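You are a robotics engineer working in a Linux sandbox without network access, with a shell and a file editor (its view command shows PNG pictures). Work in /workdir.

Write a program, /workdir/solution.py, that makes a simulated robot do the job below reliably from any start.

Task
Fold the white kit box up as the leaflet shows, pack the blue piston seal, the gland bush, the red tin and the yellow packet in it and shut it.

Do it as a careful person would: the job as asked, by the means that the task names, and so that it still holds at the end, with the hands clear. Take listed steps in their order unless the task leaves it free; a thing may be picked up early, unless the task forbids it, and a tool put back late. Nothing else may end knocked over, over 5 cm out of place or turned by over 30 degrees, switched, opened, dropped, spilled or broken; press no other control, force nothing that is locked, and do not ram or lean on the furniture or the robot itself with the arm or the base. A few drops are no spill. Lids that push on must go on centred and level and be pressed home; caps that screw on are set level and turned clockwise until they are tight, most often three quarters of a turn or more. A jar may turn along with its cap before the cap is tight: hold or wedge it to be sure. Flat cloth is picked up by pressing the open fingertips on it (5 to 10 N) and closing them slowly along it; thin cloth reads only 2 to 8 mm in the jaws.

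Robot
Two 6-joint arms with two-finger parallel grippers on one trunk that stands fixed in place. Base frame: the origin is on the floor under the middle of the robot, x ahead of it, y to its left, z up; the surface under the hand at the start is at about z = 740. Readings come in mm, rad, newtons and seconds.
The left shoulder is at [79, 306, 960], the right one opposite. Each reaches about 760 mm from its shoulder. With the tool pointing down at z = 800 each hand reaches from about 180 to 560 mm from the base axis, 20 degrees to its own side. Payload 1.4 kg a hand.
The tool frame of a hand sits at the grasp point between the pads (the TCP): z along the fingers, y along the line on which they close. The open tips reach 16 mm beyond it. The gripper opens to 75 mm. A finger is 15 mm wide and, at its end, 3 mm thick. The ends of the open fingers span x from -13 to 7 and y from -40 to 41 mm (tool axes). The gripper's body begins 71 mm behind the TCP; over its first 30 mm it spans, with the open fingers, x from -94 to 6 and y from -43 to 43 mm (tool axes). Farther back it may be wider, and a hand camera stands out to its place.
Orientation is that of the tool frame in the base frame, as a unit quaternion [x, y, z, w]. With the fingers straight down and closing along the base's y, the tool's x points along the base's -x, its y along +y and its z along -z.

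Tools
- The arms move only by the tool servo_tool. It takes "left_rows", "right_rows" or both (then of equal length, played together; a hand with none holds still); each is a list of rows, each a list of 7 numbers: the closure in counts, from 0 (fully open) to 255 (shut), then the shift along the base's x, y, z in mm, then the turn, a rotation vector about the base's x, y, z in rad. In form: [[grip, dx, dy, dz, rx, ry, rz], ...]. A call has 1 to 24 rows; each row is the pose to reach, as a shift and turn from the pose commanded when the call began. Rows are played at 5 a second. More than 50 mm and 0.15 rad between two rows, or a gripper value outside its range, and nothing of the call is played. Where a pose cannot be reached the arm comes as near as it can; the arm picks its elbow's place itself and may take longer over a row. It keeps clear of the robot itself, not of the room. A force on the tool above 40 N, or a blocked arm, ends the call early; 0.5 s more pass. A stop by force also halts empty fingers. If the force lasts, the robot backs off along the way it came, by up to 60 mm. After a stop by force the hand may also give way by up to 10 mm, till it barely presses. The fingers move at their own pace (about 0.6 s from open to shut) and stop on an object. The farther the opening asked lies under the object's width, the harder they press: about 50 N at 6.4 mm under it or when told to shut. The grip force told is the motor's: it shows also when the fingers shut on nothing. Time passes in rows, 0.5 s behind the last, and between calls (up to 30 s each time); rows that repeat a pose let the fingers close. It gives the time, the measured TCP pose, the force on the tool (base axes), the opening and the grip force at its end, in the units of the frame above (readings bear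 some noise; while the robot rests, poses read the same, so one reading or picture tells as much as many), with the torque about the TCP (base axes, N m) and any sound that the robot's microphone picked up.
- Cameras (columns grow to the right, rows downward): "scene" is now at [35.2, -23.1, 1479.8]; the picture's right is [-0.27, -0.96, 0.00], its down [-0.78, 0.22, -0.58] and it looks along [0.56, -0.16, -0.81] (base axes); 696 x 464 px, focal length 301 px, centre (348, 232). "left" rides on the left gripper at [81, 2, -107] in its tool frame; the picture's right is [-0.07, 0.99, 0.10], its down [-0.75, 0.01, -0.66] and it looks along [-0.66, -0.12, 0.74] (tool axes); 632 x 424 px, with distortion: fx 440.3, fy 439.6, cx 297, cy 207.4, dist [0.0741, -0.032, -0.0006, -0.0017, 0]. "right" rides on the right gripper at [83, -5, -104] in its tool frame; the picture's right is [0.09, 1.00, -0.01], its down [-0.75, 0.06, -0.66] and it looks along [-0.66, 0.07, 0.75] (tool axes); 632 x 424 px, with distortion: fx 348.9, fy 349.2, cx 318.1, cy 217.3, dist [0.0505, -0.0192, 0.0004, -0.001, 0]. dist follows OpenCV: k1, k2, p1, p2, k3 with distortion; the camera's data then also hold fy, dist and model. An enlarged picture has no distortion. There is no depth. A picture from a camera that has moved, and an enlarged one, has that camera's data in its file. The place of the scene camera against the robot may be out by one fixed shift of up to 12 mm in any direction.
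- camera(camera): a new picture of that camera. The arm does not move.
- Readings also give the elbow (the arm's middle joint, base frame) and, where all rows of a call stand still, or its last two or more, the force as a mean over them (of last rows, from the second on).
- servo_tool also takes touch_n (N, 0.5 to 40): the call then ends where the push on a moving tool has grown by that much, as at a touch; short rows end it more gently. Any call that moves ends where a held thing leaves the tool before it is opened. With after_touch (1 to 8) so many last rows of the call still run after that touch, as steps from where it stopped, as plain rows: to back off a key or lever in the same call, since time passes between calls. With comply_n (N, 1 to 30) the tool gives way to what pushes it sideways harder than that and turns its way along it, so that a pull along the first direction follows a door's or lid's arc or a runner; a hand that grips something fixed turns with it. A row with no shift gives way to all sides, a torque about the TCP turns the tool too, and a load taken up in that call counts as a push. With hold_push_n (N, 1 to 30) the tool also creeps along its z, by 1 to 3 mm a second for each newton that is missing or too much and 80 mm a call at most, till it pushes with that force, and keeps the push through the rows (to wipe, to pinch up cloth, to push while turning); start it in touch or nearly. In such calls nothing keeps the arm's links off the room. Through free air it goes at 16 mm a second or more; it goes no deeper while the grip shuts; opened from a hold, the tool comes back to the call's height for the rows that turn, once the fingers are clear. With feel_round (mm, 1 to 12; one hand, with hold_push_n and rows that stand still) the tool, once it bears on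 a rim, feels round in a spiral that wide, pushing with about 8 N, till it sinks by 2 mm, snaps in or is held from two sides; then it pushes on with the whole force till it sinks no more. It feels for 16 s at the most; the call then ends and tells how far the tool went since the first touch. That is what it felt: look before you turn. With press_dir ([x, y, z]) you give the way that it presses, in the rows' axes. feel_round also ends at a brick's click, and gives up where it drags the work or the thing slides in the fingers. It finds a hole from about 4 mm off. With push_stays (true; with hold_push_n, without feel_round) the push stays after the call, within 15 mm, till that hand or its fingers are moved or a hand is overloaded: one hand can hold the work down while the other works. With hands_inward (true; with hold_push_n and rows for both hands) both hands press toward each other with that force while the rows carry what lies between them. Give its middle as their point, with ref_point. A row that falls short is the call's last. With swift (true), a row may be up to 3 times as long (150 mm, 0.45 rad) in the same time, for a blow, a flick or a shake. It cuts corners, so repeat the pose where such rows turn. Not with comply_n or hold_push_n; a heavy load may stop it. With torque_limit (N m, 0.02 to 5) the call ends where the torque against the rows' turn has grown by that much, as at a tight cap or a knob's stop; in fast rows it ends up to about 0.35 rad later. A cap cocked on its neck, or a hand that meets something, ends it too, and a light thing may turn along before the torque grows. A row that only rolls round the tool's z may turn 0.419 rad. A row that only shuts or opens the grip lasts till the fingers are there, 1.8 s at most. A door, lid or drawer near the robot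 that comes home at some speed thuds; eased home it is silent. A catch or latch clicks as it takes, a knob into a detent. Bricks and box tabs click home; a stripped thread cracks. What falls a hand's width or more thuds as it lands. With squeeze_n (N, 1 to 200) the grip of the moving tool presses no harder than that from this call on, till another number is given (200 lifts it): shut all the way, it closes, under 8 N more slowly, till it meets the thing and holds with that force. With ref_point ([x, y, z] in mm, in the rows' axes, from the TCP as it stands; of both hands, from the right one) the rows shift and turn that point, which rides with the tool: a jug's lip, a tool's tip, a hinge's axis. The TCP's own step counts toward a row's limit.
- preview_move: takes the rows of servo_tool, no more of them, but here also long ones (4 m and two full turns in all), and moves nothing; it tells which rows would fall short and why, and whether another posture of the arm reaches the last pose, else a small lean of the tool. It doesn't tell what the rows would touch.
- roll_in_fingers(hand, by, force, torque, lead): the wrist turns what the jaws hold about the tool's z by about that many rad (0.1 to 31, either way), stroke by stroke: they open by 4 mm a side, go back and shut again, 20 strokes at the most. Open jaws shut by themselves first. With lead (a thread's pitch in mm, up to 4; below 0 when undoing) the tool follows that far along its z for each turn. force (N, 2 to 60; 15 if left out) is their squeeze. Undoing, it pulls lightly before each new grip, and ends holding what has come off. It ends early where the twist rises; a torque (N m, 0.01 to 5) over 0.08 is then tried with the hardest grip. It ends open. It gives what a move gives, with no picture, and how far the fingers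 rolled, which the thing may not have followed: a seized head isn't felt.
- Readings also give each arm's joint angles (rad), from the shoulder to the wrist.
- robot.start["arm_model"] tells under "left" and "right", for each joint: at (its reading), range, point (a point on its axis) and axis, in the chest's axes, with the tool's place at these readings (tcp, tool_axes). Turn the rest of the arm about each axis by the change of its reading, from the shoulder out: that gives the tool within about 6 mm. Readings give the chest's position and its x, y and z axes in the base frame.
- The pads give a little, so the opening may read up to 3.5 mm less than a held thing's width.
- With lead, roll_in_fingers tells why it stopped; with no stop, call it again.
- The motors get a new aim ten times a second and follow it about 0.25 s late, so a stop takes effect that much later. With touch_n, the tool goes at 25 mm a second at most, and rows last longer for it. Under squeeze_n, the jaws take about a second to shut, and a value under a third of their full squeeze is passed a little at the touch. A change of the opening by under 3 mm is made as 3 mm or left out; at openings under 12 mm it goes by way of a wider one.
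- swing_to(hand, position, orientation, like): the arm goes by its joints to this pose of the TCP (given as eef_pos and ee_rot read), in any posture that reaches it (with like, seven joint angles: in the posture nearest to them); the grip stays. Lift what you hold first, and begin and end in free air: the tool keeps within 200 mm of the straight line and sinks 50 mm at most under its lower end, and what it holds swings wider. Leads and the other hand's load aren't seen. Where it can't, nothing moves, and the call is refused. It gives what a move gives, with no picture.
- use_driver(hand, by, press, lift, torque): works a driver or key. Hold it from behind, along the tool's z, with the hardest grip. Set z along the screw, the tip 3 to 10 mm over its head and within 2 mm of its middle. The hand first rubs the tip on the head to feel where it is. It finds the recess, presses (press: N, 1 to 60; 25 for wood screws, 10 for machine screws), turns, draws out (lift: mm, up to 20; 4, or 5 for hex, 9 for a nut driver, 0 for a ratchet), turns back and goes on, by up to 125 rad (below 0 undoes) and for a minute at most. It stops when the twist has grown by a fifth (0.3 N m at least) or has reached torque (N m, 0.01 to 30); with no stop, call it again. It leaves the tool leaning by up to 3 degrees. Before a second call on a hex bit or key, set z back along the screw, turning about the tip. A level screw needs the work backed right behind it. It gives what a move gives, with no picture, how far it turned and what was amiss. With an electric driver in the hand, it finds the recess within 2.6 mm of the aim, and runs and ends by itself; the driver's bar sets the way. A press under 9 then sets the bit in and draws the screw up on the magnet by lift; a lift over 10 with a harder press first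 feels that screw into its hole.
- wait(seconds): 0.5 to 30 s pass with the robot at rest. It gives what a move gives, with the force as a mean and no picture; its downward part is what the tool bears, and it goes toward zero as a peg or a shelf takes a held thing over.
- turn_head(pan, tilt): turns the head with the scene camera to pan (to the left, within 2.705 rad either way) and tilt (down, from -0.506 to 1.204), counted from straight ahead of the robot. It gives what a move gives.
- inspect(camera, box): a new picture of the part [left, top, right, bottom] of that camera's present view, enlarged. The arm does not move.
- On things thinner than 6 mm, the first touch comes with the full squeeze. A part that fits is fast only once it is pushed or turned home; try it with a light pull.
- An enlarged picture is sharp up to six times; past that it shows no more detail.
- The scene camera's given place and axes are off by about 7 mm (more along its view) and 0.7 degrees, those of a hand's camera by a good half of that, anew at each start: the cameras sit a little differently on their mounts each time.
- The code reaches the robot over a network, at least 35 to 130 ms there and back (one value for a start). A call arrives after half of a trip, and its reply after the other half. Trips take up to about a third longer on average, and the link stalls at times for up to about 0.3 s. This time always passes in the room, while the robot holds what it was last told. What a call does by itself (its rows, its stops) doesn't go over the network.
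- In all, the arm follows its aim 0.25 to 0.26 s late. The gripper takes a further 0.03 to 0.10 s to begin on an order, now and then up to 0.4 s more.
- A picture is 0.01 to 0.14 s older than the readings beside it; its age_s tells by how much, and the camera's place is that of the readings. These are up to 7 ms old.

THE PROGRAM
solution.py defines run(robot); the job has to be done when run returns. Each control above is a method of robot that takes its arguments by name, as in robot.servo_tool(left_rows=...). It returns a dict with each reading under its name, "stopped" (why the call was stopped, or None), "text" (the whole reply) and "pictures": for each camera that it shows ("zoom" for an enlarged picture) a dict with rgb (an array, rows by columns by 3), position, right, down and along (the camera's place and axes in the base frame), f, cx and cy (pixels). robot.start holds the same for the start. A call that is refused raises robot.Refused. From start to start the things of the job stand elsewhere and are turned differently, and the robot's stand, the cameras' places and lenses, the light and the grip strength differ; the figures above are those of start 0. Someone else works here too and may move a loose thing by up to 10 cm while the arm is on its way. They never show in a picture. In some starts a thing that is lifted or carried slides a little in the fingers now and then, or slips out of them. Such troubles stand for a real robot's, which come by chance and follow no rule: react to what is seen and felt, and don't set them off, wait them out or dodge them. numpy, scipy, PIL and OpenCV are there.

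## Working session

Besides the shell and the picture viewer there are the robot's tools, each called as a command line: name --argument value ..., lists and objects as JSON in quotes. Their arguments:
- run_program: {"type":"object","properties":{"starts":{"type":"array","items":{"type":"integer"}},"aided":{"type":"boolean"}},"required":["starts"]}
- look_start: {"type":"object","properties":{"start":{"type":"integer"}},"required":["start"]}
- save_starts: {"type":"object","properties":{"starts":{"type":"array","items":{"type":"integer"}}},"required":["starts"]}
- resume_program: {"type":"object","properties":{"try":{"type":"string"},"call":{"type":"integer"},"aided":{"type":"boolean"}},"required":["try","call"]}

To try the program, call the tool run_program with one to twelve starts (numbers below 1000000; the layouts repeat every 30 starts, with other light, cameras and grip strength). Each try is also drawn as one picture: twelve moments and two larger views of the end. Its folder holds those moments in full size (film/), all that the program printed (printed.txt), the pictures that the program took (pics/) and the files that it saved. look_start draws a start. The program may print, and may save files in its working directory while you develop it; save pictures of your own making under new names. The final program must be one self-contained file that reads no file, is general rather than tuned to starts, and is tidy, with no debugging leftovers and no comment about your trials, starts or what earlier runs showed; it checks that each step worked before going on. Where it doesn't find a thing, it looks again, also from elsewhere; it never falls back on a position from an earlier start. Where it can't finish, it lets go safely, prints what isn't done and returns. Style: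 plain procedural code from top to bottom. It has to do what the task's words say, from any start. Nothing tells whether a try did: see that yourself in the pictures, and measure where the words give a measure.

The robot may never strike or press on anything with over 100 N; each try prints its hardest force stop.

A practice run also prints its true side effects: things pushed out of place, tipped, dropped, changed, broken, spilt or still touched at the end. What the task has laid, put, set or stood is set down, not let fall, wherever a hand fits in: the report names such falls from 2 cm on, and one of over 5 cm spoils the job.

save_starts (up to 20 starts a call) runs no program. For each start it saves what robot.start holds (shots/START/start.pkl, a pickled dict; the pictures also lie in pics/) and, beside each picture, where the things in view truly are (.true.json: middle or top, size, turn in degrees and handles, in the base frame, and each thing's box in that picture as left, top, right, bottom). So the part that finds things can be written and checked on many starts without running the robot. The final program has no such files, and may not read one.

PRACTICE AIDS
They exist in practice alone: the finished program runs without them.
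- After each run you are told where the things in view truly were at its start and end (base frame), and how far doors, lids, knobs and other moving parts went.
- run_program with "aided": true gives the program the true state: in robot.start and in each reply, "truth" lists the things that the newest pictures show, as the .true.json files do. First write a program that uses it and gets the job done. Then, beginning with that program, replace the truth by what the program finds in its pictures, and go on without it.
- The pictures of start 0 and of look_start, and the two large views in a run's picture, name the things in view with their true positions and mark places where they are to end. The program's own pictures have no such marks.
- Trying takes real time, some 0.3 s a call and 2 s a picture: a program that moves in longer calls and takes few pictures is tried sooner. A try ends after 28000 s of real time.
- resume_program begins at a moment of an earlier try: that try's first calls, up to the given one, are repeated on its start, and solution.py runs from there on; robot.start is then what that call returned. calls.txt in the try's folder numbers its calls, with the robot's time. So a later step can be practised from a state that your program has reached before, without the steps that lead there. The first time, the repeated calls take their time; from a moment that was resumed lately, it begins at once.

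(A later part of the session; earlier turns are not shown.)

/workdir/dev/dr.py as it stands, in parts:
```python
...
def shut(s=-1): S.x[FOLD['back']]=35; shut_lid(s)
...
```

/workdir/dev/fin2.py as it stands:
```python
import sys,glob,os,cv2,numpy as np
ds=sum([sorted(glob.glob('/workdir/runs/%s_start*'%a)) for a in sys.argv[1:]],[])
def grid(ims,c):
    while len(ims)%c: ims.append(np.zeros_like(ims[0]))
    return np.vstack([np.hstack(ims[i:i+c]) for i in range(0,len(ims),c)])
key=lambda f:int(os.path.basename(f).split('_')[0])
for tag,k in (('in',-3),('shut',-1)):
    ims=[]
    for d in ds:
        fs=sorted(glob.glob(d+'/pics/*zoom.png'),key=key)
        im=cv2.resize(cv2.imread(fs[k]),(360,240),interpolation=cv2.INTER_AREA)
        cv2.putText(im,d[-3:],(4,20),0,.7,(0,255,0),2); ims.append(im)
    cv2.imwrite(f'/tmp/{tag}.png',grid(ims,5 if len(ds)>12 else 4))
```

resume_program --try "152_start243" --call 903 --aided true

```text
start 243: the program ran to its end; ended at 928 s after 120 calls; force stops 0; side effects: none; picture: runs/156_start243/film.png
truly, at the start (base frame, mm): white kit box middle [428.0, -78.0, 732.0], turned -111.0 degrees; blue piston seal middle [380.0, -400.0, 739.0], turned 100.0 degrees; white kit box inside top [429.0, -78.0, 733.0], turned -111.0 degrees; gland bush middle [646.0, 59.0, 740.0], turned -36.0 degrees; red tin middle [365.0, -248.0, 739.0], turned 91.0 degrees; yellow packet middle [439.0, 130.0, 739.0], turned -179.0 degrees; white kit box right side middle [388.0, -179.0, 732.0], turned to 0.0 degrees (shut 90.0, open 0.0); white kit box right front ear middle [296.0, -144.0, 732.0], turned to -0.0 degrees (shut 90.0, open 0.0); white kit box right back ear middle [478.0, -214.0, 732.0],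 turned to 0.0 degrees (shut 90.0, open 0.0); white kit box front wall middle [337.0, -43.0, 732.0], turned to -0.0 degrees (shut 90.0, open 0.0); white kit box wall top middle [313.0, -33.0, 732.0], turned to -0.0 degrees (shut 90.0, open 0.0); white kit box inner wall middle [289.0, -24.0, 732.0], turned to -0.0 degrees (shut 90.0, open 0.0); white kit box back wall middle [518.0, -112.0, 732.0], turned to -0.0 degrees (shut 90.0, open 0.0); white kit box right lid wing middle [570.0, -239.0, 732.0], turned to 0.0 degrees (shut 90.0, open 0.0); white kit box left side middle [467.0, 24.0, 732.0], turned to 0.0 degrees (shut 90.0, open 0.0); white kit box lid middle [603.0, -145.0, 732.0], turned to 0.0 degrees (shut 90.0, open 0.0)
truly, at the end (base frame, mm): white kit box middle [336.0, -57.0, 732.0], turned -89.0 degrees; white kit box inside top [338.0, -57.0, 733.0], turned -89.0 degrees; white kit box right side middle [338.0, -144.0, 755.0], turned to 90.1 degrees (shut 90.0, open 0.0)
truly, parts that move: white kit box right side turns from 90 (shut) to 0 (open) degrees: 0 at the start, 0 to 90.1 on the way, 90.1 at the end; white kit box right front ear turns from 90 (shut) to 0 (open) degrees: -0 at the start, -0 to 89.6 on the way, 89.6 at the end; white kit box right back ear turns from 90 (shut) to 0 (open) degrees: 0 at the start, 0 to 90.1 on the way, 89.4 at the end; white kit box front wall turns from 90 (shut) to 0 (open) degrees: -0 at the start, -0 to 89.4 on the way, 89.4 at the end; white kit box wall top turns from 90 (shut) to 0 (open) degrees: -0 at the start, -0 to 84.8 on the way, 84.8 at the end; white kit box inner wall turns from 90 (shut) to 0 (open) degrees: -0 at the start, -0 to 94.4 on the way, 94.3 at the end; white kit box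 back wall turns from 90 (shut) to 0 (open) degrees: -0 at the start, -0 to 90.5 on the way, 89.6 at the end; white kit box right lid wing turns from 90 (shut) to 0 (open) degrees: 0 at the start, 0 to 95.3 on the way, 95 at the end
EXP ease (-1, np.float64(-31.75)) [306.0, -36.0, 742.0] 0 [343, -63, -87, 0] L91 R
EXP ease (-1, np.float64(-31.0)) [317.0, -36.0, 742.0] 0 [343, -63, -87, 0] 
EXP ease (-1, np.float64(-28.75)) [326.0, -38.0, 745.0] 4 [343, -63, -87, 0] 
SHORT 1060 ['shut_lid'] l row 3: the arm would meet the other arm; short by 11.0 mm and 0.035 rad; another posture o
SHORT 1061 ['shut_lid'] l row 3: the arm would meet the other arm; short by 11.0 mm and 0.035 rad; another posture o
PRINT shut
```

```bash
cd /workdir && cp dev/cand_157.py solution.py
```

```text
(no output)
```

run_program --starts '[243,252,253,254,255,256,257,258,260,261,262,263]'

```text
start 243: the program ran to its end; ended at 983 s after 1081 calls; force stops 1, the hardest at 40 N; side effects: none; picture: runs/157_start243/film.png
truly, at the start (base frame, mm): white kit box middle [428.0, -78.0, 732.0], turned -111.0 degrees; blue piston seal middle [380.0, -400.0, 739.0], turned 100.0 degrees; white kit box inside top [429.0, -78.0, 733.0], turned -111.0 degrees; gland bush middle [646.0, 59.0, 740.0], turned -36.0 degrees; red tin middle [365.0, -248.0, 739.0], turned 91.0 degrees; yellow packet middle [439.0, 130.0, 739.0], turned -179.0 degrees; white kit box right side middle [388.0, -179.0, 732.0], turned to 0.0 degrees (shut 90.0, open 0.0); white kit box right front ear middle [296.0, -144.0, 732.0], turned to -0.0 degrees (shut 90.0, open 0.0); white kit box right back ear middle [478.0, -214.0, 732.0], turned to 0.0 degrees (shut 90.0, open 0.0); white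 kit box front wall middle [337.0, -43.0, 732.0], turned to -0.0 degrees (shut 90.0, open 0.0); white kit box wall top middle [313.0, -33.0, 732.0], turned to -0.0 degrees (shut 90.0, open 0.0); white kit box inner wall middle [289.0, -24.0, 732.0], turned to -0.0 degrees (shut 90.0, open 0.0); white kit box back wall middle [518.0, -112.0, 732.0], turned to -0.0 degrees (shut 90.0, open 0.0); white kit box right lid wing middle [570.0, -239.0, 732.0], turned to 0.0 degrees (shut 90.0, open 0.0); white kit box left side middle [467.0, 24.0, 732.0], turned to 0.0 degrees (shut 90.0, open 0.0); white kit box lid middle [603.0, -145.0, 732.0], turned to 0.0 degrees (shut 90.0, open 0.0)
truly, at the end (base frame, mm): white kit box middle [337.0, -57.0, 732.0], turned -91.0 degrees; white kit box inside top [339.0, -57.0, 733.0], turned -91.0 degrees; white kit box right side middle [336.0, -144.0, 755.0], turned to 89.9 degrees (shut 90.0, open 0.0)
truly, parts that move: white kit box right side turns from 90 (shut) to 0 (open) degrees: 0 at the start, 0 to 160.8 on the way, 89.9 at the end; white kit box right front ear turns from 90 (shut) to 0 (open) degrees: -0 at the start, -78.2 to 172 on the way, 89.6 at the end; white kit box right back ear turns from 90 (shut) to 0 (open) degrees: 0 at the start, -78.1 to 172 on the way, 89.4 at the end; white kit box front wall turns from 90 (shut) to 0 (open) degrees: -0 at the start, -0.1 to 90.6 on the way, 89.4 at the end; white kit box wall top turns from 90 (shut) to 0 (open) degrees: -0 at the start, -0 to 95.4 on the way, 86.4 at the end; white kit box inner wall turns from 90 (shut) to 0 (open) degrees: -0 at the start, -0 to 110.3 on the way, 92.7 at the end; white kit box back wall turns from 90 (shut) to 0 (open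) degrees: -0 at the start, -1.2 to 90.5 on the way, 88.5 at the end; white kit box right lid wing turns from 90 (shut) to 0 (open) degrees: 0 at the start, 0 to 172 on the way, 94.1 at the end
advance_blank: the gland bush is not in the jaws
lift_side: stopped in row 1 (right hand): the force on the tool passed its limit at 40 N (the readings are from after the stop); the commanded pose is now the measured one
The box is folded, packed and shut.

start 252: the program ran to its end; ended at 985 s after 1118 calls; force stops 0; side effects: none; picture: runs/157_start252/film.png
truly, at the start (base frame, mm): white kit box middle [499.0, -54.0, 737.0], turned -133.0 degrees; blue piston seal middle [356.0, 259.0, 744.0], turned 32.0 degrees; white kit box inside top [500.0, -56.0, 738.0], turned -133.0 degrees; gland bush middle [395.0, -311.0, 744.0], turned 101.0 degrees; red tin middle [392.0, -195.0, 744.0], turned -14.0 degrees; yellow packet middle [583.0, 235.0, 744.0], turned -151.0 degrees; white kit box right side middle [424.0, -135.0, 737.0], turned to 0.0 degrees (shut 90.0, open 0.0); white kit box inner wall middle [390.0, 46.0, 737.0], turned to 0.0 degrees (shut 90.0, open 0.0); white kit box right front ear middle [352.0, -67.0, 737.0], turned to -0.0 degrees (shut 90.0, open 0.0); white kit box wall top middle [409.0, 29.0, 737.0], turned to -0.0 degrees (shut 90.0, open 0.0); white kit box right back ear middle [495.0, -200.0, 737.0], turned to 0.0 degrees (shut 90.0, open 0.0); white kit box left front ear middle [500.0, 93.0, 737.0], turned to -0.0 degrees (shut 90.0, open 0.0); white kit box front wall middle [428.0, 11.0, 737.0], turned to -0.0 degrees (shut 90.0, open 0.0); white kit box back wall middle [570.0, -120.0, 737.0], turned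 to -0.0 degrees (shut 90.0, open 0.0); white kit box right lid wing middle [572.0, -257.0, 737.0], turned to 0.0 degrees (shut 90.0, open 0.0); white kit box left side middle [573.0, 26.0, 737.0], turned to 0.0 degrees (shut 90.0, open 0.0)
truly, at the end (base frame, mm): white kit box middle [346.0, -4.0, 737.0], turned -90.0 degrees; white kit box inside top [348.0, -4.0, 738.0], turned -90.0 degrees
truly, parts that move: white kit box right side turns from 90 (shut) to 0 (open) degrees: 0 at the start, 0 to 161.4 on the way, 90 at the end; white kit box inner wall turns from 90 (shut) to 0 (open) degrees: 0 at the start, -7.6 to 109.8 on the way, 94.1 at the end; white kit box right front ear turns from 90 (shut) to 0 (open) degrees: -0 at the start, -78.9 to 172 on the way, 89.6 at the end; white kit box wall top turns from 90 (shut) to 0 (open) degrees: -0 at the start, -0.5 to 98 on the way, 85 at the end; white kit box right back ear turns from 90 (shut) to 0 (open) degrees: 0 at the start, -78.9 to 172 on the way, 89.4 at the end; white kit box left front ear turns from 90 (shut) to 0 (open) degrees: -0 at the start, -78.5 to 172 on the way, 89.6 at the end; white kit box front wall turns from 90 (shut) to 0 (open) degrees: -0 at the start, -0 to 90.6 on the way, 89.4 at the end; white kit box back wall turns from 90 (shut) to 0 (open) degrees: -0 at the start, -0.9 to 90.5 on the way, 87.4 at the end
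lift_front: stopped in row 1 (left hand): the arm was blocked; the commanded pose is now the measured one
carry_in: the red tin is not in the jaws
The box is folded, packed and shut.

start 253: the program ran to its end; ended at 779 s after 888 calls; force stops 0; side effects: none; picture: runs/157_start253/film.png
truly, at the start (base frame, mm): white kit box middle [424.0, 150.0, 733.0], turned -95.0 degrees; blue piston seal middle [497.0, -66.0, 740.0], turned -130.0 degrees; white kit box inside top [425.0, 150.0, 734.0], turned -95.0 degrees; gland bush middle [626.0, -230.0, 741.0], turned 37.0 degrees; red tin middle [446.0, 320.0, 740.0], turned 114.0 degrees; yellow packet middle [374.0, 341.0, 740.0], turned 163.0 degrees; white kit box left front ear middle [334.0, 268.0, 733.0], turned to -0.0 degrees (shut 90.0, open 0.0); white kit box front wall middle [327.0, 159.0, 733.0], turned to -0.0 degrees (shut 90.0, open 0.0); white kit box wall top middle [301.0, 161.0, 733.0], turned to -0.0 degrees (shut 90.0, open 0.0); white kit box inner wall middle [276.0, 163.0, 733.0], turned to 0.0 degrees (shut 90.0, open 0.0); white kit box left side middle [433.0, 259.0, 733.0], turned to 0.0 degrees (shut 90.0, open 0.0); white kit box right front ear middle [315.0, 50.0, 733.0], turned to -0.0 degrees (shut 90.0, open 0.0); white kit box left back ear middle [529.0, 251.0, 733.0], turned to 0.0 degrees (shut 90.0, open 0.0); white kit box right side middle [414.0, 42.0, 733.0], turned to 0.0 degrees (shut 90.0, open 0.0); white kit box back wall middle [520.0, 142.0, 733.0], turned to -0.0 degrees (shut 90.0, open 0.0); white kit box right back ear middle [510.0, 34.0, 733.0], turned to 0.0 degrees (shut 90.0, open 0.0)
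truly, at the end (base frame, mm): white kit box middle [329.0, 2.0, 733.0], turned -90.0 degrees; white kit box inside top [330.0, 2.0, 734.0], turned -90.0 degrees
truly, parts that move: white kit box left front ear turns from 90 (shut) to 0 (open) degrees: -0 at the start, -78.7 to 172 on the way, 89.6 at the end; white kit box front wall turns from 90 (shut) to 0 (open) degrees: -0 at the start, -0 to 90.6 on the way, 89.4 at the end; white kit box wall top turns from 90 (shut) to 0 (open) degrees: -0 at the start, -0 to 97.9 on the way, 82.8 at the end; white kit box inner wall turns from 90 (shut) to 0 (open) degrees: 0 at the start, -2.4 to 109.6 on the way, 96.2 at the end; white kit box left side turns from 90 (shut) to 0 (open) degrees: 0 at the start, 0 to 161 on the way, 90.3 at the end; white kit box right front ear turns from 90 (shut) to 0 (open) degrees: -0 at the start, -78.9 to 172 on the way, 89.6 at the end; white kit box left back ear turns from 90 (shut) to 0 (open) degrees: 0 at the start, -78.6 to 172 on the way, 89.4 at the end; white kit box right side turns from 90 (shut) to 0 (open) degrees: 0 at the start, 0 to 161.4 on the way, 90.6 at the end
The box is folded, packed and shut.

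start 254: the program ran to its end; ended at 979 s after 1075 calls; force stops 0; side effects: none; picture: runs/157_start254/film.png
truly, at the start (base frame, mm): white kit box middle [331.0, 111.0, 741.0], turned -123.0 degrees; blue piston seal middle [339.0, -203.0, 749.0], turned 74.0 degrees; white kit box inside top [332.0, 110.0, 743.0], turned -123.0 degrees; gland bush middle [321.0, 300.0, 749.0], turned 29.0 degrees; red tin middle [272.0, -127.0, 749.0], turned 7.0 degrees; yellow packet middle [195.0, 356.0, 750.0], turned -120.0 degrees; white kit box right side middle [271.0, 19.0, 741.0], turned to 0.0 degrees (shut 90.0, open 0.0); white kit box right back ear middle [352.0, -33.0, 741.0], turned to 0.0 degrees (shut 90.0, open 0.0); white kit box left front ear middle [306.0, 256.0, 741.0], turned to -0.0 degrees (shut 90.0, open 0.0); white kit box right front ear middle [188.0, 73.0, 741.0], turned to -0.0 degrees (shut 90.0, open 0.0); white kit box right lid wing middle [437.0, -76.0, 741.0], turned to 0.0 degrees (shut 90.0, open 0.0); white kit box left side middle [390.0, 203.0, 741.0], turned to 0.0 degrees (shut 90.0, open 0.0); white kit box back wall middle [412.0, 58.0, 742.0], turned to 0.0 degrees (shut 90.0, open 0.0); white kit box front wall middle [249.0, 164.0, 741.0], turned to 0.0 degrees (shut 90.0, open 0.0); white kit box wall top middle [228.0, 178.0, 741.0], turned to 0.0 degrees (shut 90.0, open 0.0); white kit box inner wall middle [206.0, 191.0, 741.0], turned to 0.0 degrees (shut 90.0, open 0.0)
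truly, at the end (base frame, mm): white kit box middle [346.0, -81.0, 741.0], turned -89.0 degrees; white kit box inside top [347.0, -81.0, 743.0], turned -89.0 degrees; leaflet middle [597.0, 466.0, 873.0], turned -87.0 degrees; white kit box right side middle [347.0, -168.0, 764.0], turned to 90.0 degrees (shut 90.0, open 0.0); white kit box right lid wing middle [352.0, -162.0, 766.0], turned to 94.1 degrees (shut 90.0, open 0.0)
truly, parts that move: white kit box right side turns from 90 (shut) to 0 (open) degrees: 0 at the start, 0 to 161 on the way, 90 at the end; white kit box right back ear turns from 90 (shut) to 0 (open) degrees: 0 at the start, -78.7 to 172 on the way, 89.4 at the end; white kit box left front ear turns from 90 (shut) to 0 (open) degrees: -0 at the start, -78.8 to 172 on the way, 89.6 at the end; white kit box right front ear turns from 90 (shut) to 0 (open) degrees: -0 at the start, -78.7 to 172 on the way, 89.6 at the end; white kit box right lid wing turns from 90 (shut) to 0 (open) degrees: 0 at the start, 0 to 172 on the way, 94.1 at the end; white kit box left side turns from 90 (shut) to 0 (open) degrees: 0 at the start, 0 to 161 on the way, 90.4 at the end; white kit box back wall turns from 90 (shut) to 0 (open) degrees: 0 at the start, -1 to 90.5 on the way, 87.6 at the end; white kit box front wall turns from 90 (shut) to 0 (open) degrees: 0 at the start, 0 to 90.6 on the way, 89.3 at the end
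advance_blank: the red tin is not in the jaws
The box is folded, packed and shut.

start 255: the program ran to its end; ended at 887 s after 914 calls; force stops 0; side effects: none; picture: runs/157_start255/film.png
truly, at the start (base frame, mm): white kit box middle [458.0, -31.0, 745.0], turned -83.0 degrees; blue piston seal middle [506.0, -234.0, 752.0], turned -96.0 degrees; white kit box inside top [460.0, -31.0, 747.0], turned -83.0 degrees; gland bush middle [306.0, -209.0, 753.0], turned 132.0 degrees; red tin middle [461.0, 220.0, 753.0], turned 10.0 degrees; yellow packet middle [341.0, 167.0, 752.0], turned 103.0 degrees; white kit box right front ear middle [372.0, -151.0, 745.0], turned to -0.0 degrees (shut 90.0, open 0.0); white kit box left front ear middle [346.0, 65.0, 745.0], turned to -0.0 degrees (shut 90.0, open 0.0); white kit box right side middle [471.0, -139.0, 745.0], turned to 0.0 degrees (shut 90.0, open 0.0); white kit box wall top middle [336.0, -46.0, 745.0], turned to -0.0 degrees (shut 90.0, open 0.0); white kit box front wall middle [362.0, -43.0, 745.0], turned to -0.0 degrees (shut 90.0, open 0.0); white kit box inner wall middle [311.0, -49.0, 745.0], turned to 0.0 degrees (shut 90.0, open 0.0); white kit box left side middle [445.0, 77.0, 745.0], turned to 0.0 degrees (shut 90.0, open 0.0); white kit box right back ear middle [566.0, -128.0, 745.0], turned to 0.0 degrees (shut 90.0, open 0.0); white kit box left back ear middle [540.0, 89.0, 745.0], turned to 0.0 degrees (shut 90.0, open 0.0); white kit box back wall middle [554.0, -19.0, 745.0], turned to -0.0 degrees (shut 90.0, open 0.0)
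truly, at the end (base frame, mm): white kit box middle [335.0, -11.0, 745.0], turned -89.0 degrees; white kit box inside top [337.0, -11.0, 747.0], turned -89.0 degrees
truly, parts that move: white kit box right front ear turns from 90 (shut) to 0 (open) degrees: -0 at the start, -78.9 to 172 on the way, 89.6 at the end; white kit box left front ear turns from 90 (shut) to 0 (open) degrees: -0 at the start, -78.9 to 172 on the way, 89.6 at the end; white kit box right side turns from 90 (shut) to 0 (open) degrees: 0 at the start, 0 to 161.4 on the way, 90.1 at the end; white kit box wall top turns from 90 (shut) to 0 (open) degrees: -0 at the start, -0 to 98.3 on the way, 85.6 at the end; white kit box front wall turns from 90 (shut) to 0 (open) degrees: -0 at the start, -0 to 90.6 on the way, 89.4 at the end; white kit box inner wall turns from 90 (shut) to 0 (open) degrees: 0 at the start, -2.8 to 109.2 on the way, 93.4 at the end; white kit box left side turns from 90 (shut) to 0 (open) degrees: 0 at the start, 0 to 161.2 on the way, 91.6 at the end; white kit box right back ear turns from 90 (shut) to 0 (open) degrees: 0 at the start, -78.9 to 172 on the way, 89.4 at the end
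The box is folded, packed and shut.

start 256: the program ran to its end; ended at 748 s after 820 calls; force stops 0; side effects: none; picture: runs/157_start256/film.png
truly, at the start (base frame, mm): white kit box middle [361.0, 7.0, 735.0], turned -92.0 degrees; blue piston seal middle [283.0, 229.0, 742.0], turned 62.0 degrees; white kit box inside top [363.0, 7.0, 737.0], turned -92.0 degrees; gland bush middle [517.0, 226.0, 742.0], turned -103.0 degrees; red tin middle [344.0, -291.0, 743.0], turned -123.0 degrees; yellow packet middle [295.0, -184.0, 743.0], turned -99.0 degrees; white kit box left side middle [365.0, 116.0, 735.0], turned to 0.0 degrees (shut 90.0, open 0.0); white kit box left front ear middle [266.0, 120.0, 735.0], turned to -0.0 degrees (shut 90.0, open 0.0); white kit box right side middle [357.0, -102.0, 735.0], turned to 0.0 degrees (shut 90.0, open 0.0); white kit box right back ear middle [453.0, -106.0, 735.0], turned to 0.0 degrees (shut 90.0, open 0.0); white kit box left back ear middle [461.0, 112.0, 735.0], turned to 0.0 degrees (shut 90.0, open 0.0); white kit box right front ear middle [257.0, -98.0, 735.0], turned to -0.0 degrees (shut 90.0, open 0.0); white kit box front wall middle [264.0, 11.0, 735.0], turned to -0.0 degrees (shut 90.0, open 0.0); white kit box right lid wing middle [548.0, -100.0, 735.0], turned to 0.0 degrees (shut 90.0, open 0.0); white kit box wall top middle [238.0, 12.0, 735.0], turned to -0.0 degrees (shut 90.0, open 0.0); white kit box back wall middle [458.0, 3.0, 735.0], turned to -0.0 degrees (shut 90.0, open 0.0)
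truly, at the end (base frame, mm): white kit box middle [342.0, 1.0, 735.0], turned -88.0 degrees; white kit box inside top [344.0, 1.0, 737.0], turned -88.0 degrees
truly, parts that move: white kit box left side turns from 90 (shut) to 0 (open) degrees: 0 at the start, 0 to 160.8 on the way, 91.6 at the end; white kit box left front ear turns from 90 (shut) to 0 (open) degrees: -0 at the start, -78.2 to 172 on the way, 89.6 at the end; white kit box right side turns from 90 (shut) to 0 (open) degrees: 0 at the start, 0 to 161.1 on the way, 90.1 at the end; white kit box right back ear turns from 90 (shut) to 0 (open) degrees: 0 at the start, -78.9 to 172 on the way, 89.4 at the end; white kit box left back ear turns from 90 (shut) to 0 (open) degrees: 0 at the start, -78.1 to 172 on the way, 89.5 at the end; white kit box right front ear turns from 90 (shut) to 0 (open) degrees: -0 at the start, -78.9 to 172 on the way, 89.6 at the end; white kit box front wall turns from 90 (shut) to 0 (open) degrees: -0 at the start, -0 to 90.6 on the way, 89.4 at the end; white kit box right lid wing turns from 90 (shut) to 0 (open) degrees: 0 at the start, -0.8 to 172 on the way, 93.8 at the end
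lift_side: stopped in row 1 (right hand): the arm was blocked; the commanded pose is now the measured one
The box is folded, packed and shut.

start 257: the program ran to its end; ended at 768 s after 883 calls; force stops 0; side effects: none; picture: runs/157_start257/film.png
truly, at the start (base frame, mm): white kit box middle [394.0, -47.0, 732.0], turned -108.0 degrees; blue piston seal middle [377.0, -275.0, 739.0], turned -141.0 degrees; white kit box inside top [396.0, -48.0, 733.0], turned -108.0 degrees; gland bush middle [367.0, 194.0, 739.0], turned 61.0 degrees; red tin middle [480.0, 137.0, 740.0], turned -126.0 degrees; yellow packet middle [298.0, -251.0, 740.0], turned 111.0 degrees; white kit box left front ear middle [333.0, 87.0, 732.0], turned to -0.0 degrees (shut 90.0, open 0.0); white kit box left side middle [427.0, 57.0, 732.0], turned to 0.0 degrees (shut 90.0, open 0.0); white kit box front wall middle [302.0, -18.0, 732.0], turned to -0.0 degrees (shut 90.0, open 0.0); white kit box wall top middle [277.0, -10.0, 732.0], turned to -0.0 degrees (shut 90.0, open 0.0); white kit box inner wall middle [253.0, -3.0, 732.0], turned to 0.0 degrees (shut 90.0, open 0.0); white kit box left back ear middle [519.0, 28.0, 732.0], turned to 0.0 degrees (shut 90.0, open 0.0); white kit box right front ear middle [267.0, -121.0, 732.0], turned to -0.0 degrees (shut 90.0, open 0.0); white kit box right side middle [362.0, -151.0, 732.0], turned to 0.0 degrees (shut 90.0, open 0.0); white kit box back wall middle [487.0, -76.0, 732.0], turned to -0.0 degrees (shut 90.0, open 0.0); white kit box right back ear middle [453.0, -180.0, 732.0], turned to 0.0 degrees (shut 90.0, open 0.0)
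truly, at the end (base frame, mm): white kit box middle [346.0, 10.0, 732.0], turned -89.0 degrees; white kit box inside top [348.0, 10.0, 733.0], turned -89.0 degrees
truly, parts that move: white kit box left front ear turns from 90 (shut) to 0 (open) degrees: -0 at the start, -77.8 to 172 on the way, 89.6 at the end; white kit box left side turns from 90 (shut) to 0 (open) degrees: 0 at the start, 0 to 160.7 on the way, 91.2 at the end; white kit box front wall turns from 90 (shut) to 0 (open) degrees: -0 at the start, -0 to 90.6 on the way, 89.4 at the end; white kit box wall top turns from 90 (shut) to 0 (open) degrees: -0 at the start, -0 to 98.2 on the way, 89.6 at the end; white kit box inner wall turns from 90 (shut) to 0 (open) degrees: 0 at the start, -7.1 to 109.6 on the way, 89.5 at the end; white kit box left back ear turns from 90 (shut) to 0 (open) degrees: 0 at the start, -77.8 to 172 on the way, 89.4 at the end; white kit box right front ear turns from 90 (shut) to 0 (open) degrees: -0 at the start, -78.9 to 172 on the way, 89.6 at the end; white kit box right side turns from 90 (shut) to 0 (open) degrees: 0 at the start, 0 to 161 on the way, 90 at the end
advance_blank: the gland bush is not in the jaws
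The box is folded, packed and shut.

start 258: the program ran to its end; ended at 748 s after 810 calls; force stops 0; side effects: none; picture: runs/157_start258/film.png
truly, at the start (base frame, mm): white kit box middle [430.0, -151.0, 745.0], turned -111.0 degrees; blue piston seal middle [495.0, 230.0, 751.0], turned 166.0 degrees; white kit box inside top [432.0, -151.0, 746.0], turned -111.0 degrees; gland bush middle [384.0, -326.0, 752.0], turned -167.0 degrees; red tin middle [427.0, -393.0, 752.0], turned -58.0 degrees; yellow packet middle [304.0, 177.0, 752.0], turned 83.0 degrees; white kit box right front ear middle [298.0, -216.0, 745.0], turned to -0.0 degrees (shut 90.0, open 0.0); white kit box right side middle [391.0, -252.0, 745.0], turned to 0.0 degrees (shut 90.0, open 0.0); white kit box front wall middle [340.0, -115.0, 745.0], turned to -0.0 degrees (shut 90.0, open 0.0); white kit box wall top middle [316.0, -106.0, 745.0], turned to -0.0 degrees (shut 90.0, open 0.0); white kit box inner wall middle [292.0, -97.0, 745.0], turned to 0.0 degrees (shut 90.0, open 0.0); white kit box left front ear middle [377.0, -13.0, 745.0], turned to -0.0 degrees (shut 90.0, open 0.0); white kit box right back ear middle [480.0, -287.0, 745.0], turned to 0.0 degrees (shut 90.0, open 0.0); white kit box back wall middle [521.0, -186.0, 745.0], turned to -0.0 degrees (shut 90.0, open 0.0); white kit box left side middle [470.0, -49.0, 745.0], turned to 0.0 degrees (shut 90.0, open 0.0); white kit box right lid wing middle [573.0, -312.0, 745.0], turned to 0.0 degrees (shut 90.0, open 0.0)
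truly, at the end (base frame, mm): white kit box middle [327.0, -71.0, 745.0], turned -87.0 degrees; white kit box inside top [329.0, -71.0, 746.0], turned -87.0 degrees; white kit box right side middle [331.0, -157.0, 767.0], turned to 90.0 degrees (shut 90.0, open 0.0); white kit box right lid wing middle [336.0, -152.0, 769.0], turned to 93.8 degrees (shut 90.0, open 0.0)
truly, parts that move: white kit box right front ear turns from 90 (shut) to 0 (open) degrees: -0 at the start, -78.9 to 172 on the way, 89.6 at the end; white kit box right side turns from 90 (shut) to 0 (open) degrees: 0 at the start, 0 to 161.3 on the way, 90 at the end; white kit box front wall turns from 90 (shut) to 0 (open) degrees: -0 at the start, -0 to 90.6 on the way, 89.4 at the end; white kit box wall top turns from 90 (shut) to 0 (open) degrees: -0 at the start, -0 to 98.5 on the way, 83.6 at the end; white kit box inner wall turns from 90 (shut) to 0 (open) degrees: 0 at the start, -7.9 to 109.2 on the way, 95.5 at the end; white kit box left front ear turns from 90 (shut) to 0 (open) degrees: -0 at the start, -78.8 to 172 on the way, 89.6 at the end; white kit box right back ear turns from 90 (shut) to 0 (open) degrees: 0 at the start, -78.9 to 172 on the way, 89.4 at the end; white kit box back wall turns from 90 (shut) to 0 (open) degrees: -0 at the start, -1.2 to 90.5 on the way, 87.4 at the end
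The box is folded, packed and shut.

start 260: the program ran to its end; ended at 818 s after 884 calls; force stops 0; side effects: none; picture: runs/157_start260/film.png
truly, at the start (base frame, mm): white kit box middle [472.0, -26.0, 749.0], turned -118.0 degrees; blue piston seal middle [434.0, 179.0, 757.0], turned -121.0 degrees; white kit box inside top [474.0, -27.0, 751.0], turned -118.0 degrees; gland bush middle [535.0, -256.0, 756.0], turned 63.0 degrees; red tin middle [524.0, 199.0, 757.0], turned 107.0 degrees; yellow packet middle [427.0, -255.0, 756.0], turned -110.0 degrees; white kit box left front ear middle [437.0, 117.0, 749.0], turned to -0.0 degrees (shut 90.0, open 0.0)
truly, at the end (base frame, mm): white kit box middle [336.0, -56.0, 749.0], turned -86.0 degrees; white kit box inside top [338.0, -55.0, 751.0], turned -86.0 degrees; white kit box right side middle [341.0, -142.0, 772.0], turned to 90.5 degrees (shut 90.0, open 0.0)
truly, parts that move: white kit box left front ear turns from 90 (shut) to 0 (open) degrees: -0 at the start, -78.5 to 172 on the way, 89.6 at the end; white kit box right side turns from 90 (shut) to 0 (open) degrees: 0 at the start, 0 to 161 on the way, 90.5 at the end; white kit box right front ear turns from 90 (shut) to 0 (open) degrees: -0 at the start, -78.6 to 172 on the way, 89.6 at the end; white kit box right back ear turns from 90 (shut) to 0 (open) degrees: 0 at the start, -78.6 to 172 on the way, 89.4 at the end; white kit box inner wall turns from 90 (shut) to 0 (open) degrees: 0 at the start, -8.8 to 109.6 on the way, 93.9 at the end; white kit box wall top turns from 90 (shut) to 0 (open) degrees: -0 at the start, -0 to 98.2 on the way, 85.2 at the end; white kit box right lid wing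 turns from 90 (shut) to 0 (open) degrees: 0 at the start, 0 to 172 on the way, 95.9 at the end; white kit box front wall turns from 90 (shut) to 0 (open) degrees: -0 at the start, -0 to 90.6 on the way, 89.4 at the end
advance_blank: the blue piston seal is not in the jaws
The box is folded, packed and shut.

start 261: the program ran to its end; ended at 787 s after 893 calls; force stops 0; side effects: none; picture: runs/157_start261/film.png
truly, at the start (base frame, mm): white kit box middle [364.0, 62.0, 736.0], turned -83.0 degrees; blue piston seal middle [416.0, -168.0, 744.0], turned 103.0 degrees; white kit box inside top [365.0, 62.0, 738.0], turned -83.0 degrees; gland bush middle [471.0, 407.0, 744.0], turned 131.0 degrees; red tin middle [321.0, -132.0, 744.0], turned 78.0 degrees; yellow packet middle [315.0, 441.0, 745.0], turned -47.0 degrees; white kit box right front ear middle [278.0, -58.0, 736.0], turned to -0.0 degrees (shut 90.0, open 0.0); white kit box front wall middle [268.0, 50.0, 736.0], turned to -0.0 degrees (shut 90.0, open 0.0); white kit box wall top middle [242.0, 47.0, 736.0], turned to -0.0 degrees (shut 90.0, open 0.0); white kit box right side middle [377.0, -47.0, 736.0], turned to 0.0 degrees (shut 90.0, open 0.0); white kit box inner wall middle [217.0, 44.0, 736.0], turned to 0.0 degrees (shut 90.0, open 0.0); white kit box left side middle [351.0, 170.0, 736.0], turned to 0.0 degrees (shut 90.0, open 0.0); white kit box left front ear middle [252.0, 158.0, 736.0], turned to -0.0 degrees (shut 90.0, open 0.0); white kit box right back ear middle [472.0, -35.0, 736.0], turned to 0.0 degrees (shut 90.0, open 0.0); white kit box left back ear middle [446.0, 182.0, 736.0], turned to 0.0 degrees (shut 90.0, open 0.0); white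 kit box back wall middle [460.0, 73.0, 736.0], turned to -0.0 degrees (shut 90.0, open 0.0)
truly, at the end (base frame, mm): white kit box middle [339.0, -32.0, 736.0], turned -88.0 degrees; white kit box inside top [341.0, -32.0, 738.0], turned -88.0 degrees
truly, parts that move: white kit box right front ear turns from 90 (shut) to 0 (open) degrees: -0 at the start, -78.7 to 172 on the way, 89.6 at the end; white kit box front wall turns from 90 (shut) to 0 (open) degrees: -0 at the start, -0 to 90.6 on the way, 89.4 at the end; white kit box wall top turns from 90 (shut) to 0 (open) degrees: -0 at the start, -0 to 98.2 on the way, 90.1 at the end; white kit box right side turns from 90 (shut) to 0 (open) degrees: 0 at the start, -0.1 to 161 on the way, 91 at the end; white kit box inner wall turns from 90 (shut) to 0 (open) degrees: 0 at the start, -3.5 to 100.8 on the way, 89 at the end; white kit box left side turns from 90 (shut) to 0 (open) degrees: 0 at the start, 0 to 161.2 on the way, 90.3 at the end; white kit box left front ear turns from 90 (shut) to 0 (open) degrees: -0 at the start, -78.9 to 172 on the way, 89.6 at the end; white kit box right back ear turns from 90 (shut) to 0 (open) degrees: 0 at the start, -78.7 to 172 on the way, 89.4 at the end
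The box is folded, packed and shut.

start 262: the program ran to its end; ended at 749 s after 811 calls; force stops 0; side effects: none; picture: runs/157_start262/film.png
truly, at the start (base frame, mm): white kit box middle [340.0, -20.0, 736.0], turned -100.0 degrees; blue piston seal middle [418.0, -414.0, 742.0], turned -35.0 degrees; white kit box inside top [342.0, -20.0, 737.0], turned -100.0 degrees; gland bush middle [289.0, 243.0, 744.0], turned 32.0 degrees; red tin middle [433.0, -277.0, 743.0], turned -138.0 degrees; yellow packet middle [449.0, 254.0, 744.0], turned 166.0 degrees; white kit box left side middle [359.0, 88.0, 736.0], turned to 0.0 degrees (shut 90.0, open 0.0); white kit box left front ear middle [261.0, 105.0, 736.0], turned to -0.0 degrees (shut 90.0, open 0.0); white kit box front wall middle [245.0, -3.0, 736.0], turned to -0.0 degrees (shut 90.0, open 0.0); white kit box left back ear middle [454.0, 71.0, 736.0], turned to 0.0 degrees (shut 90.0, open 0.0); white kit box wall top middle [219.0, 2.0, 736.0], turned to -0.0 degrees (shut 90.0, open 0.0); white kit box inner wall middle [194.0, 6.0, 736.0], turned to -0.0 degrees (shut 90.0, open 0.0); white kit box back wall middle [435.0, -36.0, 736.0], turned to -0.0 degrees (shut 90.0, open 0.0); white kit box right side middle [321.0, -127.0, 736.0], turned to 0.0 degrees (shut 90.0, open 0.0); white kit box right front ear middle [223.0, -110.0, 736.0], turned to -0.0 degrees (shut 90.0, open 0.0); white kit box left lid wing middle [545.0, 45.0, 736.0], turned to 0.0 degrees (shut 90.0, open 0.0)
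truly, at the end (base frame, mm): white kit box middle [344.0, -29.0, 736.0], turned -90.0 degrees; white kit box inside top [346.0, -29.0, 737.0], turned -90.0 degrees
truly, parts that move: white kit box left side turns from 90 (shut) to 0 (open) degrees: 0 at the start, 0 to 160.8 on the way, 90 at the end; white kit box left front ear turns from 90 (shut) to 0 (open) degrees: -0 at the start, -78.1 to 172 on the way, 89.6 at the end; white kit box front wall turns from 90 (shut) to 0 (open) degrees: -0 at the start, -0 to 90.6 on the way, 89.4 at the end; white kit box left back ear turns from 90 (shut) to 0 (open) degrees: 0 at the start, -78.1 to 172 on the way, 89.4 at the end; white kit box wall top turns from 90 (shut) to 0 (open) degrees: -0 at the start, -0 to 97.6 on the way, 92.5 at the end; white kit box inner wall turns from 90 (shut) to 0 (open) degrees: -0 at the start, -3.2 to 99.8 on the way, 86.6 at the end; white kit box back wall turns from 90 (shut) to 0 (open) degrees: -0 at the start, -1.1 to 90.5 on the way, 89.4 at the end; white kit box right side turns from 90 (shut) to 0 (open) degrees: 0 at the start, 0 to 160.8 on the way, 90.9 at the end
The box is folded, packed and shut.

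start 263: the program ran to its end; ended at 964 s after 1022 calls; force stops 0; side effects: none; picture: runs/157_start263/film.png
truly, at the start (base frame, mm): white kit box middle [424.0, 54.0, 739.0], turned -146.0 degrees; blue piston seal middle [240.0, 243.0, 746.0], turned 177.0 degrees; white kit box inside top [425.0, 53.0, 740.0], turned -146.0 degrees; gland bush middle [301.0, -307.0, 746.0], turned 90.0 degrees; red tin middle [413.0, 280.0, 746.0], turned 40.0 degrees; yellow packet middle [341.0, -161.0, 747.0], turned -153.0 degrees; white kit box inner wall middle [341.0, 177.0, 739.0], turned to 0.0 degrees (shut 90.0, open 0.0); white kit box wall top middle [356.0, 156.0, 739.0], turned to -0.0 degrees (shut 90.0, open 0.0); white kit box front wall middle [370.0, 135.0, 739.0], turned to -0.0 degrees (shut 90.0, open 0.0); white kit box right back ear middle [387.0, -86.0, 739.0], turned to 0.0 degrees (shut 90.0, open 0.0); white kit box right lid wing middle [448.0, -160.0, 739.0], turned to 0.0 degrees (shut 90.0, open 0.0); white kit box left front ear middle [459.0, 197.0, 739.0], turned to -0.0 degrees (shut 90.0, open 0.0); white kit box right front ear middle [278.0, 76.0, 739.0], turned to -0.0 degrees (shut 90.0, open 0.0); white kit box right side middle [333.0, -7.0, 739.0], turned to 0.0 degrees (shut 90.0, open 0.0); white kit box left side middle [515.0, 115.0, 739.0], turned to 0.0 degrees (shut 90.0, open 0.0); white kit box back wall middle [478.0, -26.0, 739.0], turned to -0.0 degrees (shut 90.0, open 0.0)
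truly, at the end (base frame, mm): white kit box middle [347.0, -2.0, 739.0], turned -91.0 degrees; white kit box inside top [349.0, -2.0, 740.0], turned -91.0 degrees
truly, parts that move: white kit box inner wall turns from 90 (shut) to 0 (open) degrees: 0 at the start, -6.3 to 110 on the way, 94.9 at the end; white kit box wall top turns from 90 (shut) to 0 (open) degrees: -0 at the start, -0 to 98.2 on the way, 84.2 at the end; white kit box front wall turns from 90 (shut) to 0 (open) degrees: -0 at the start, -0 to 90.6 on the way, 89.4 at the end; white kit box right back ear turns from 90 (shut) to 0 (open) degrees: 0 at the start, -78.9 to 172 on the way, 89.4 at the end; white kit box right lid wing turns from 90 (shut) to 0 (open) degrees: 0 at the start, 0 to 172 on the way, 94.6 at the end; white kit box left front ear turns from 90 (shut) to 0 (open) degrees: -0 at the start, -77 to 172 on the way, 89.6 at the end; white kit box right front ear turns from 90 (shut) to 0 (open) degrees: -0 at the start, -78.9 to 172 on the way, 89.6 at the end; white kit box right side turns from 90 (shut) to 0 (open) degrees: 0 at the start, 0 to 161.3 on the way, 90 at the end
The box is folded, packed and shut.
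```

```bash
cd /workdir && cmp solution.py dev/cand_157.py && cp solution.py dev/good_157.py && echo same; grep -c "open(\|pickle\|truth\|imwrite" solution.py; python3 dev/fin2.py 157 && python3 - <<'EOF'
import cv2,numpy as np
a,b=cv2.imread('/tmp/in.png'),cv2.imread('/tmp/shut.png')
cv2.imwrite('/tmp/b.png',cv2.resize(np.vstack([a,b]),None,fx=.8,fy=.8,interpolation=cv2.INTER_AREA))
EOF
```

```text
same
0
```

View /tmp/b.png

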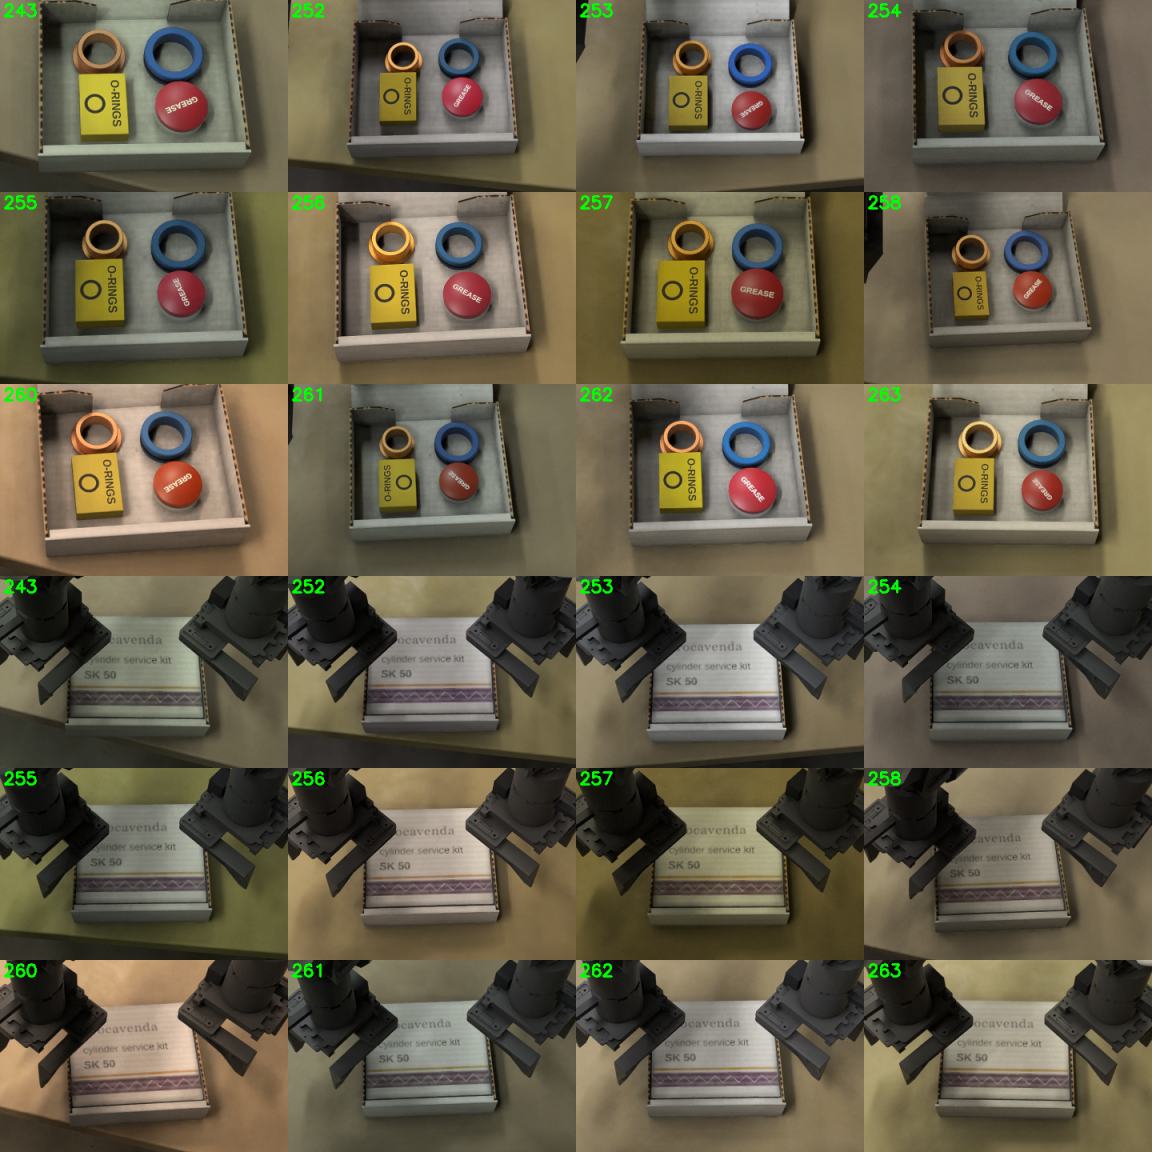

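```bash
cd /workdir && cmp solution.py dev/good_157.py && python3 -c "import ast;ast.parse(open('solution.py').read());print('ok')" && wc -l solution.py
```

```text
ok
2101 solution.py
```

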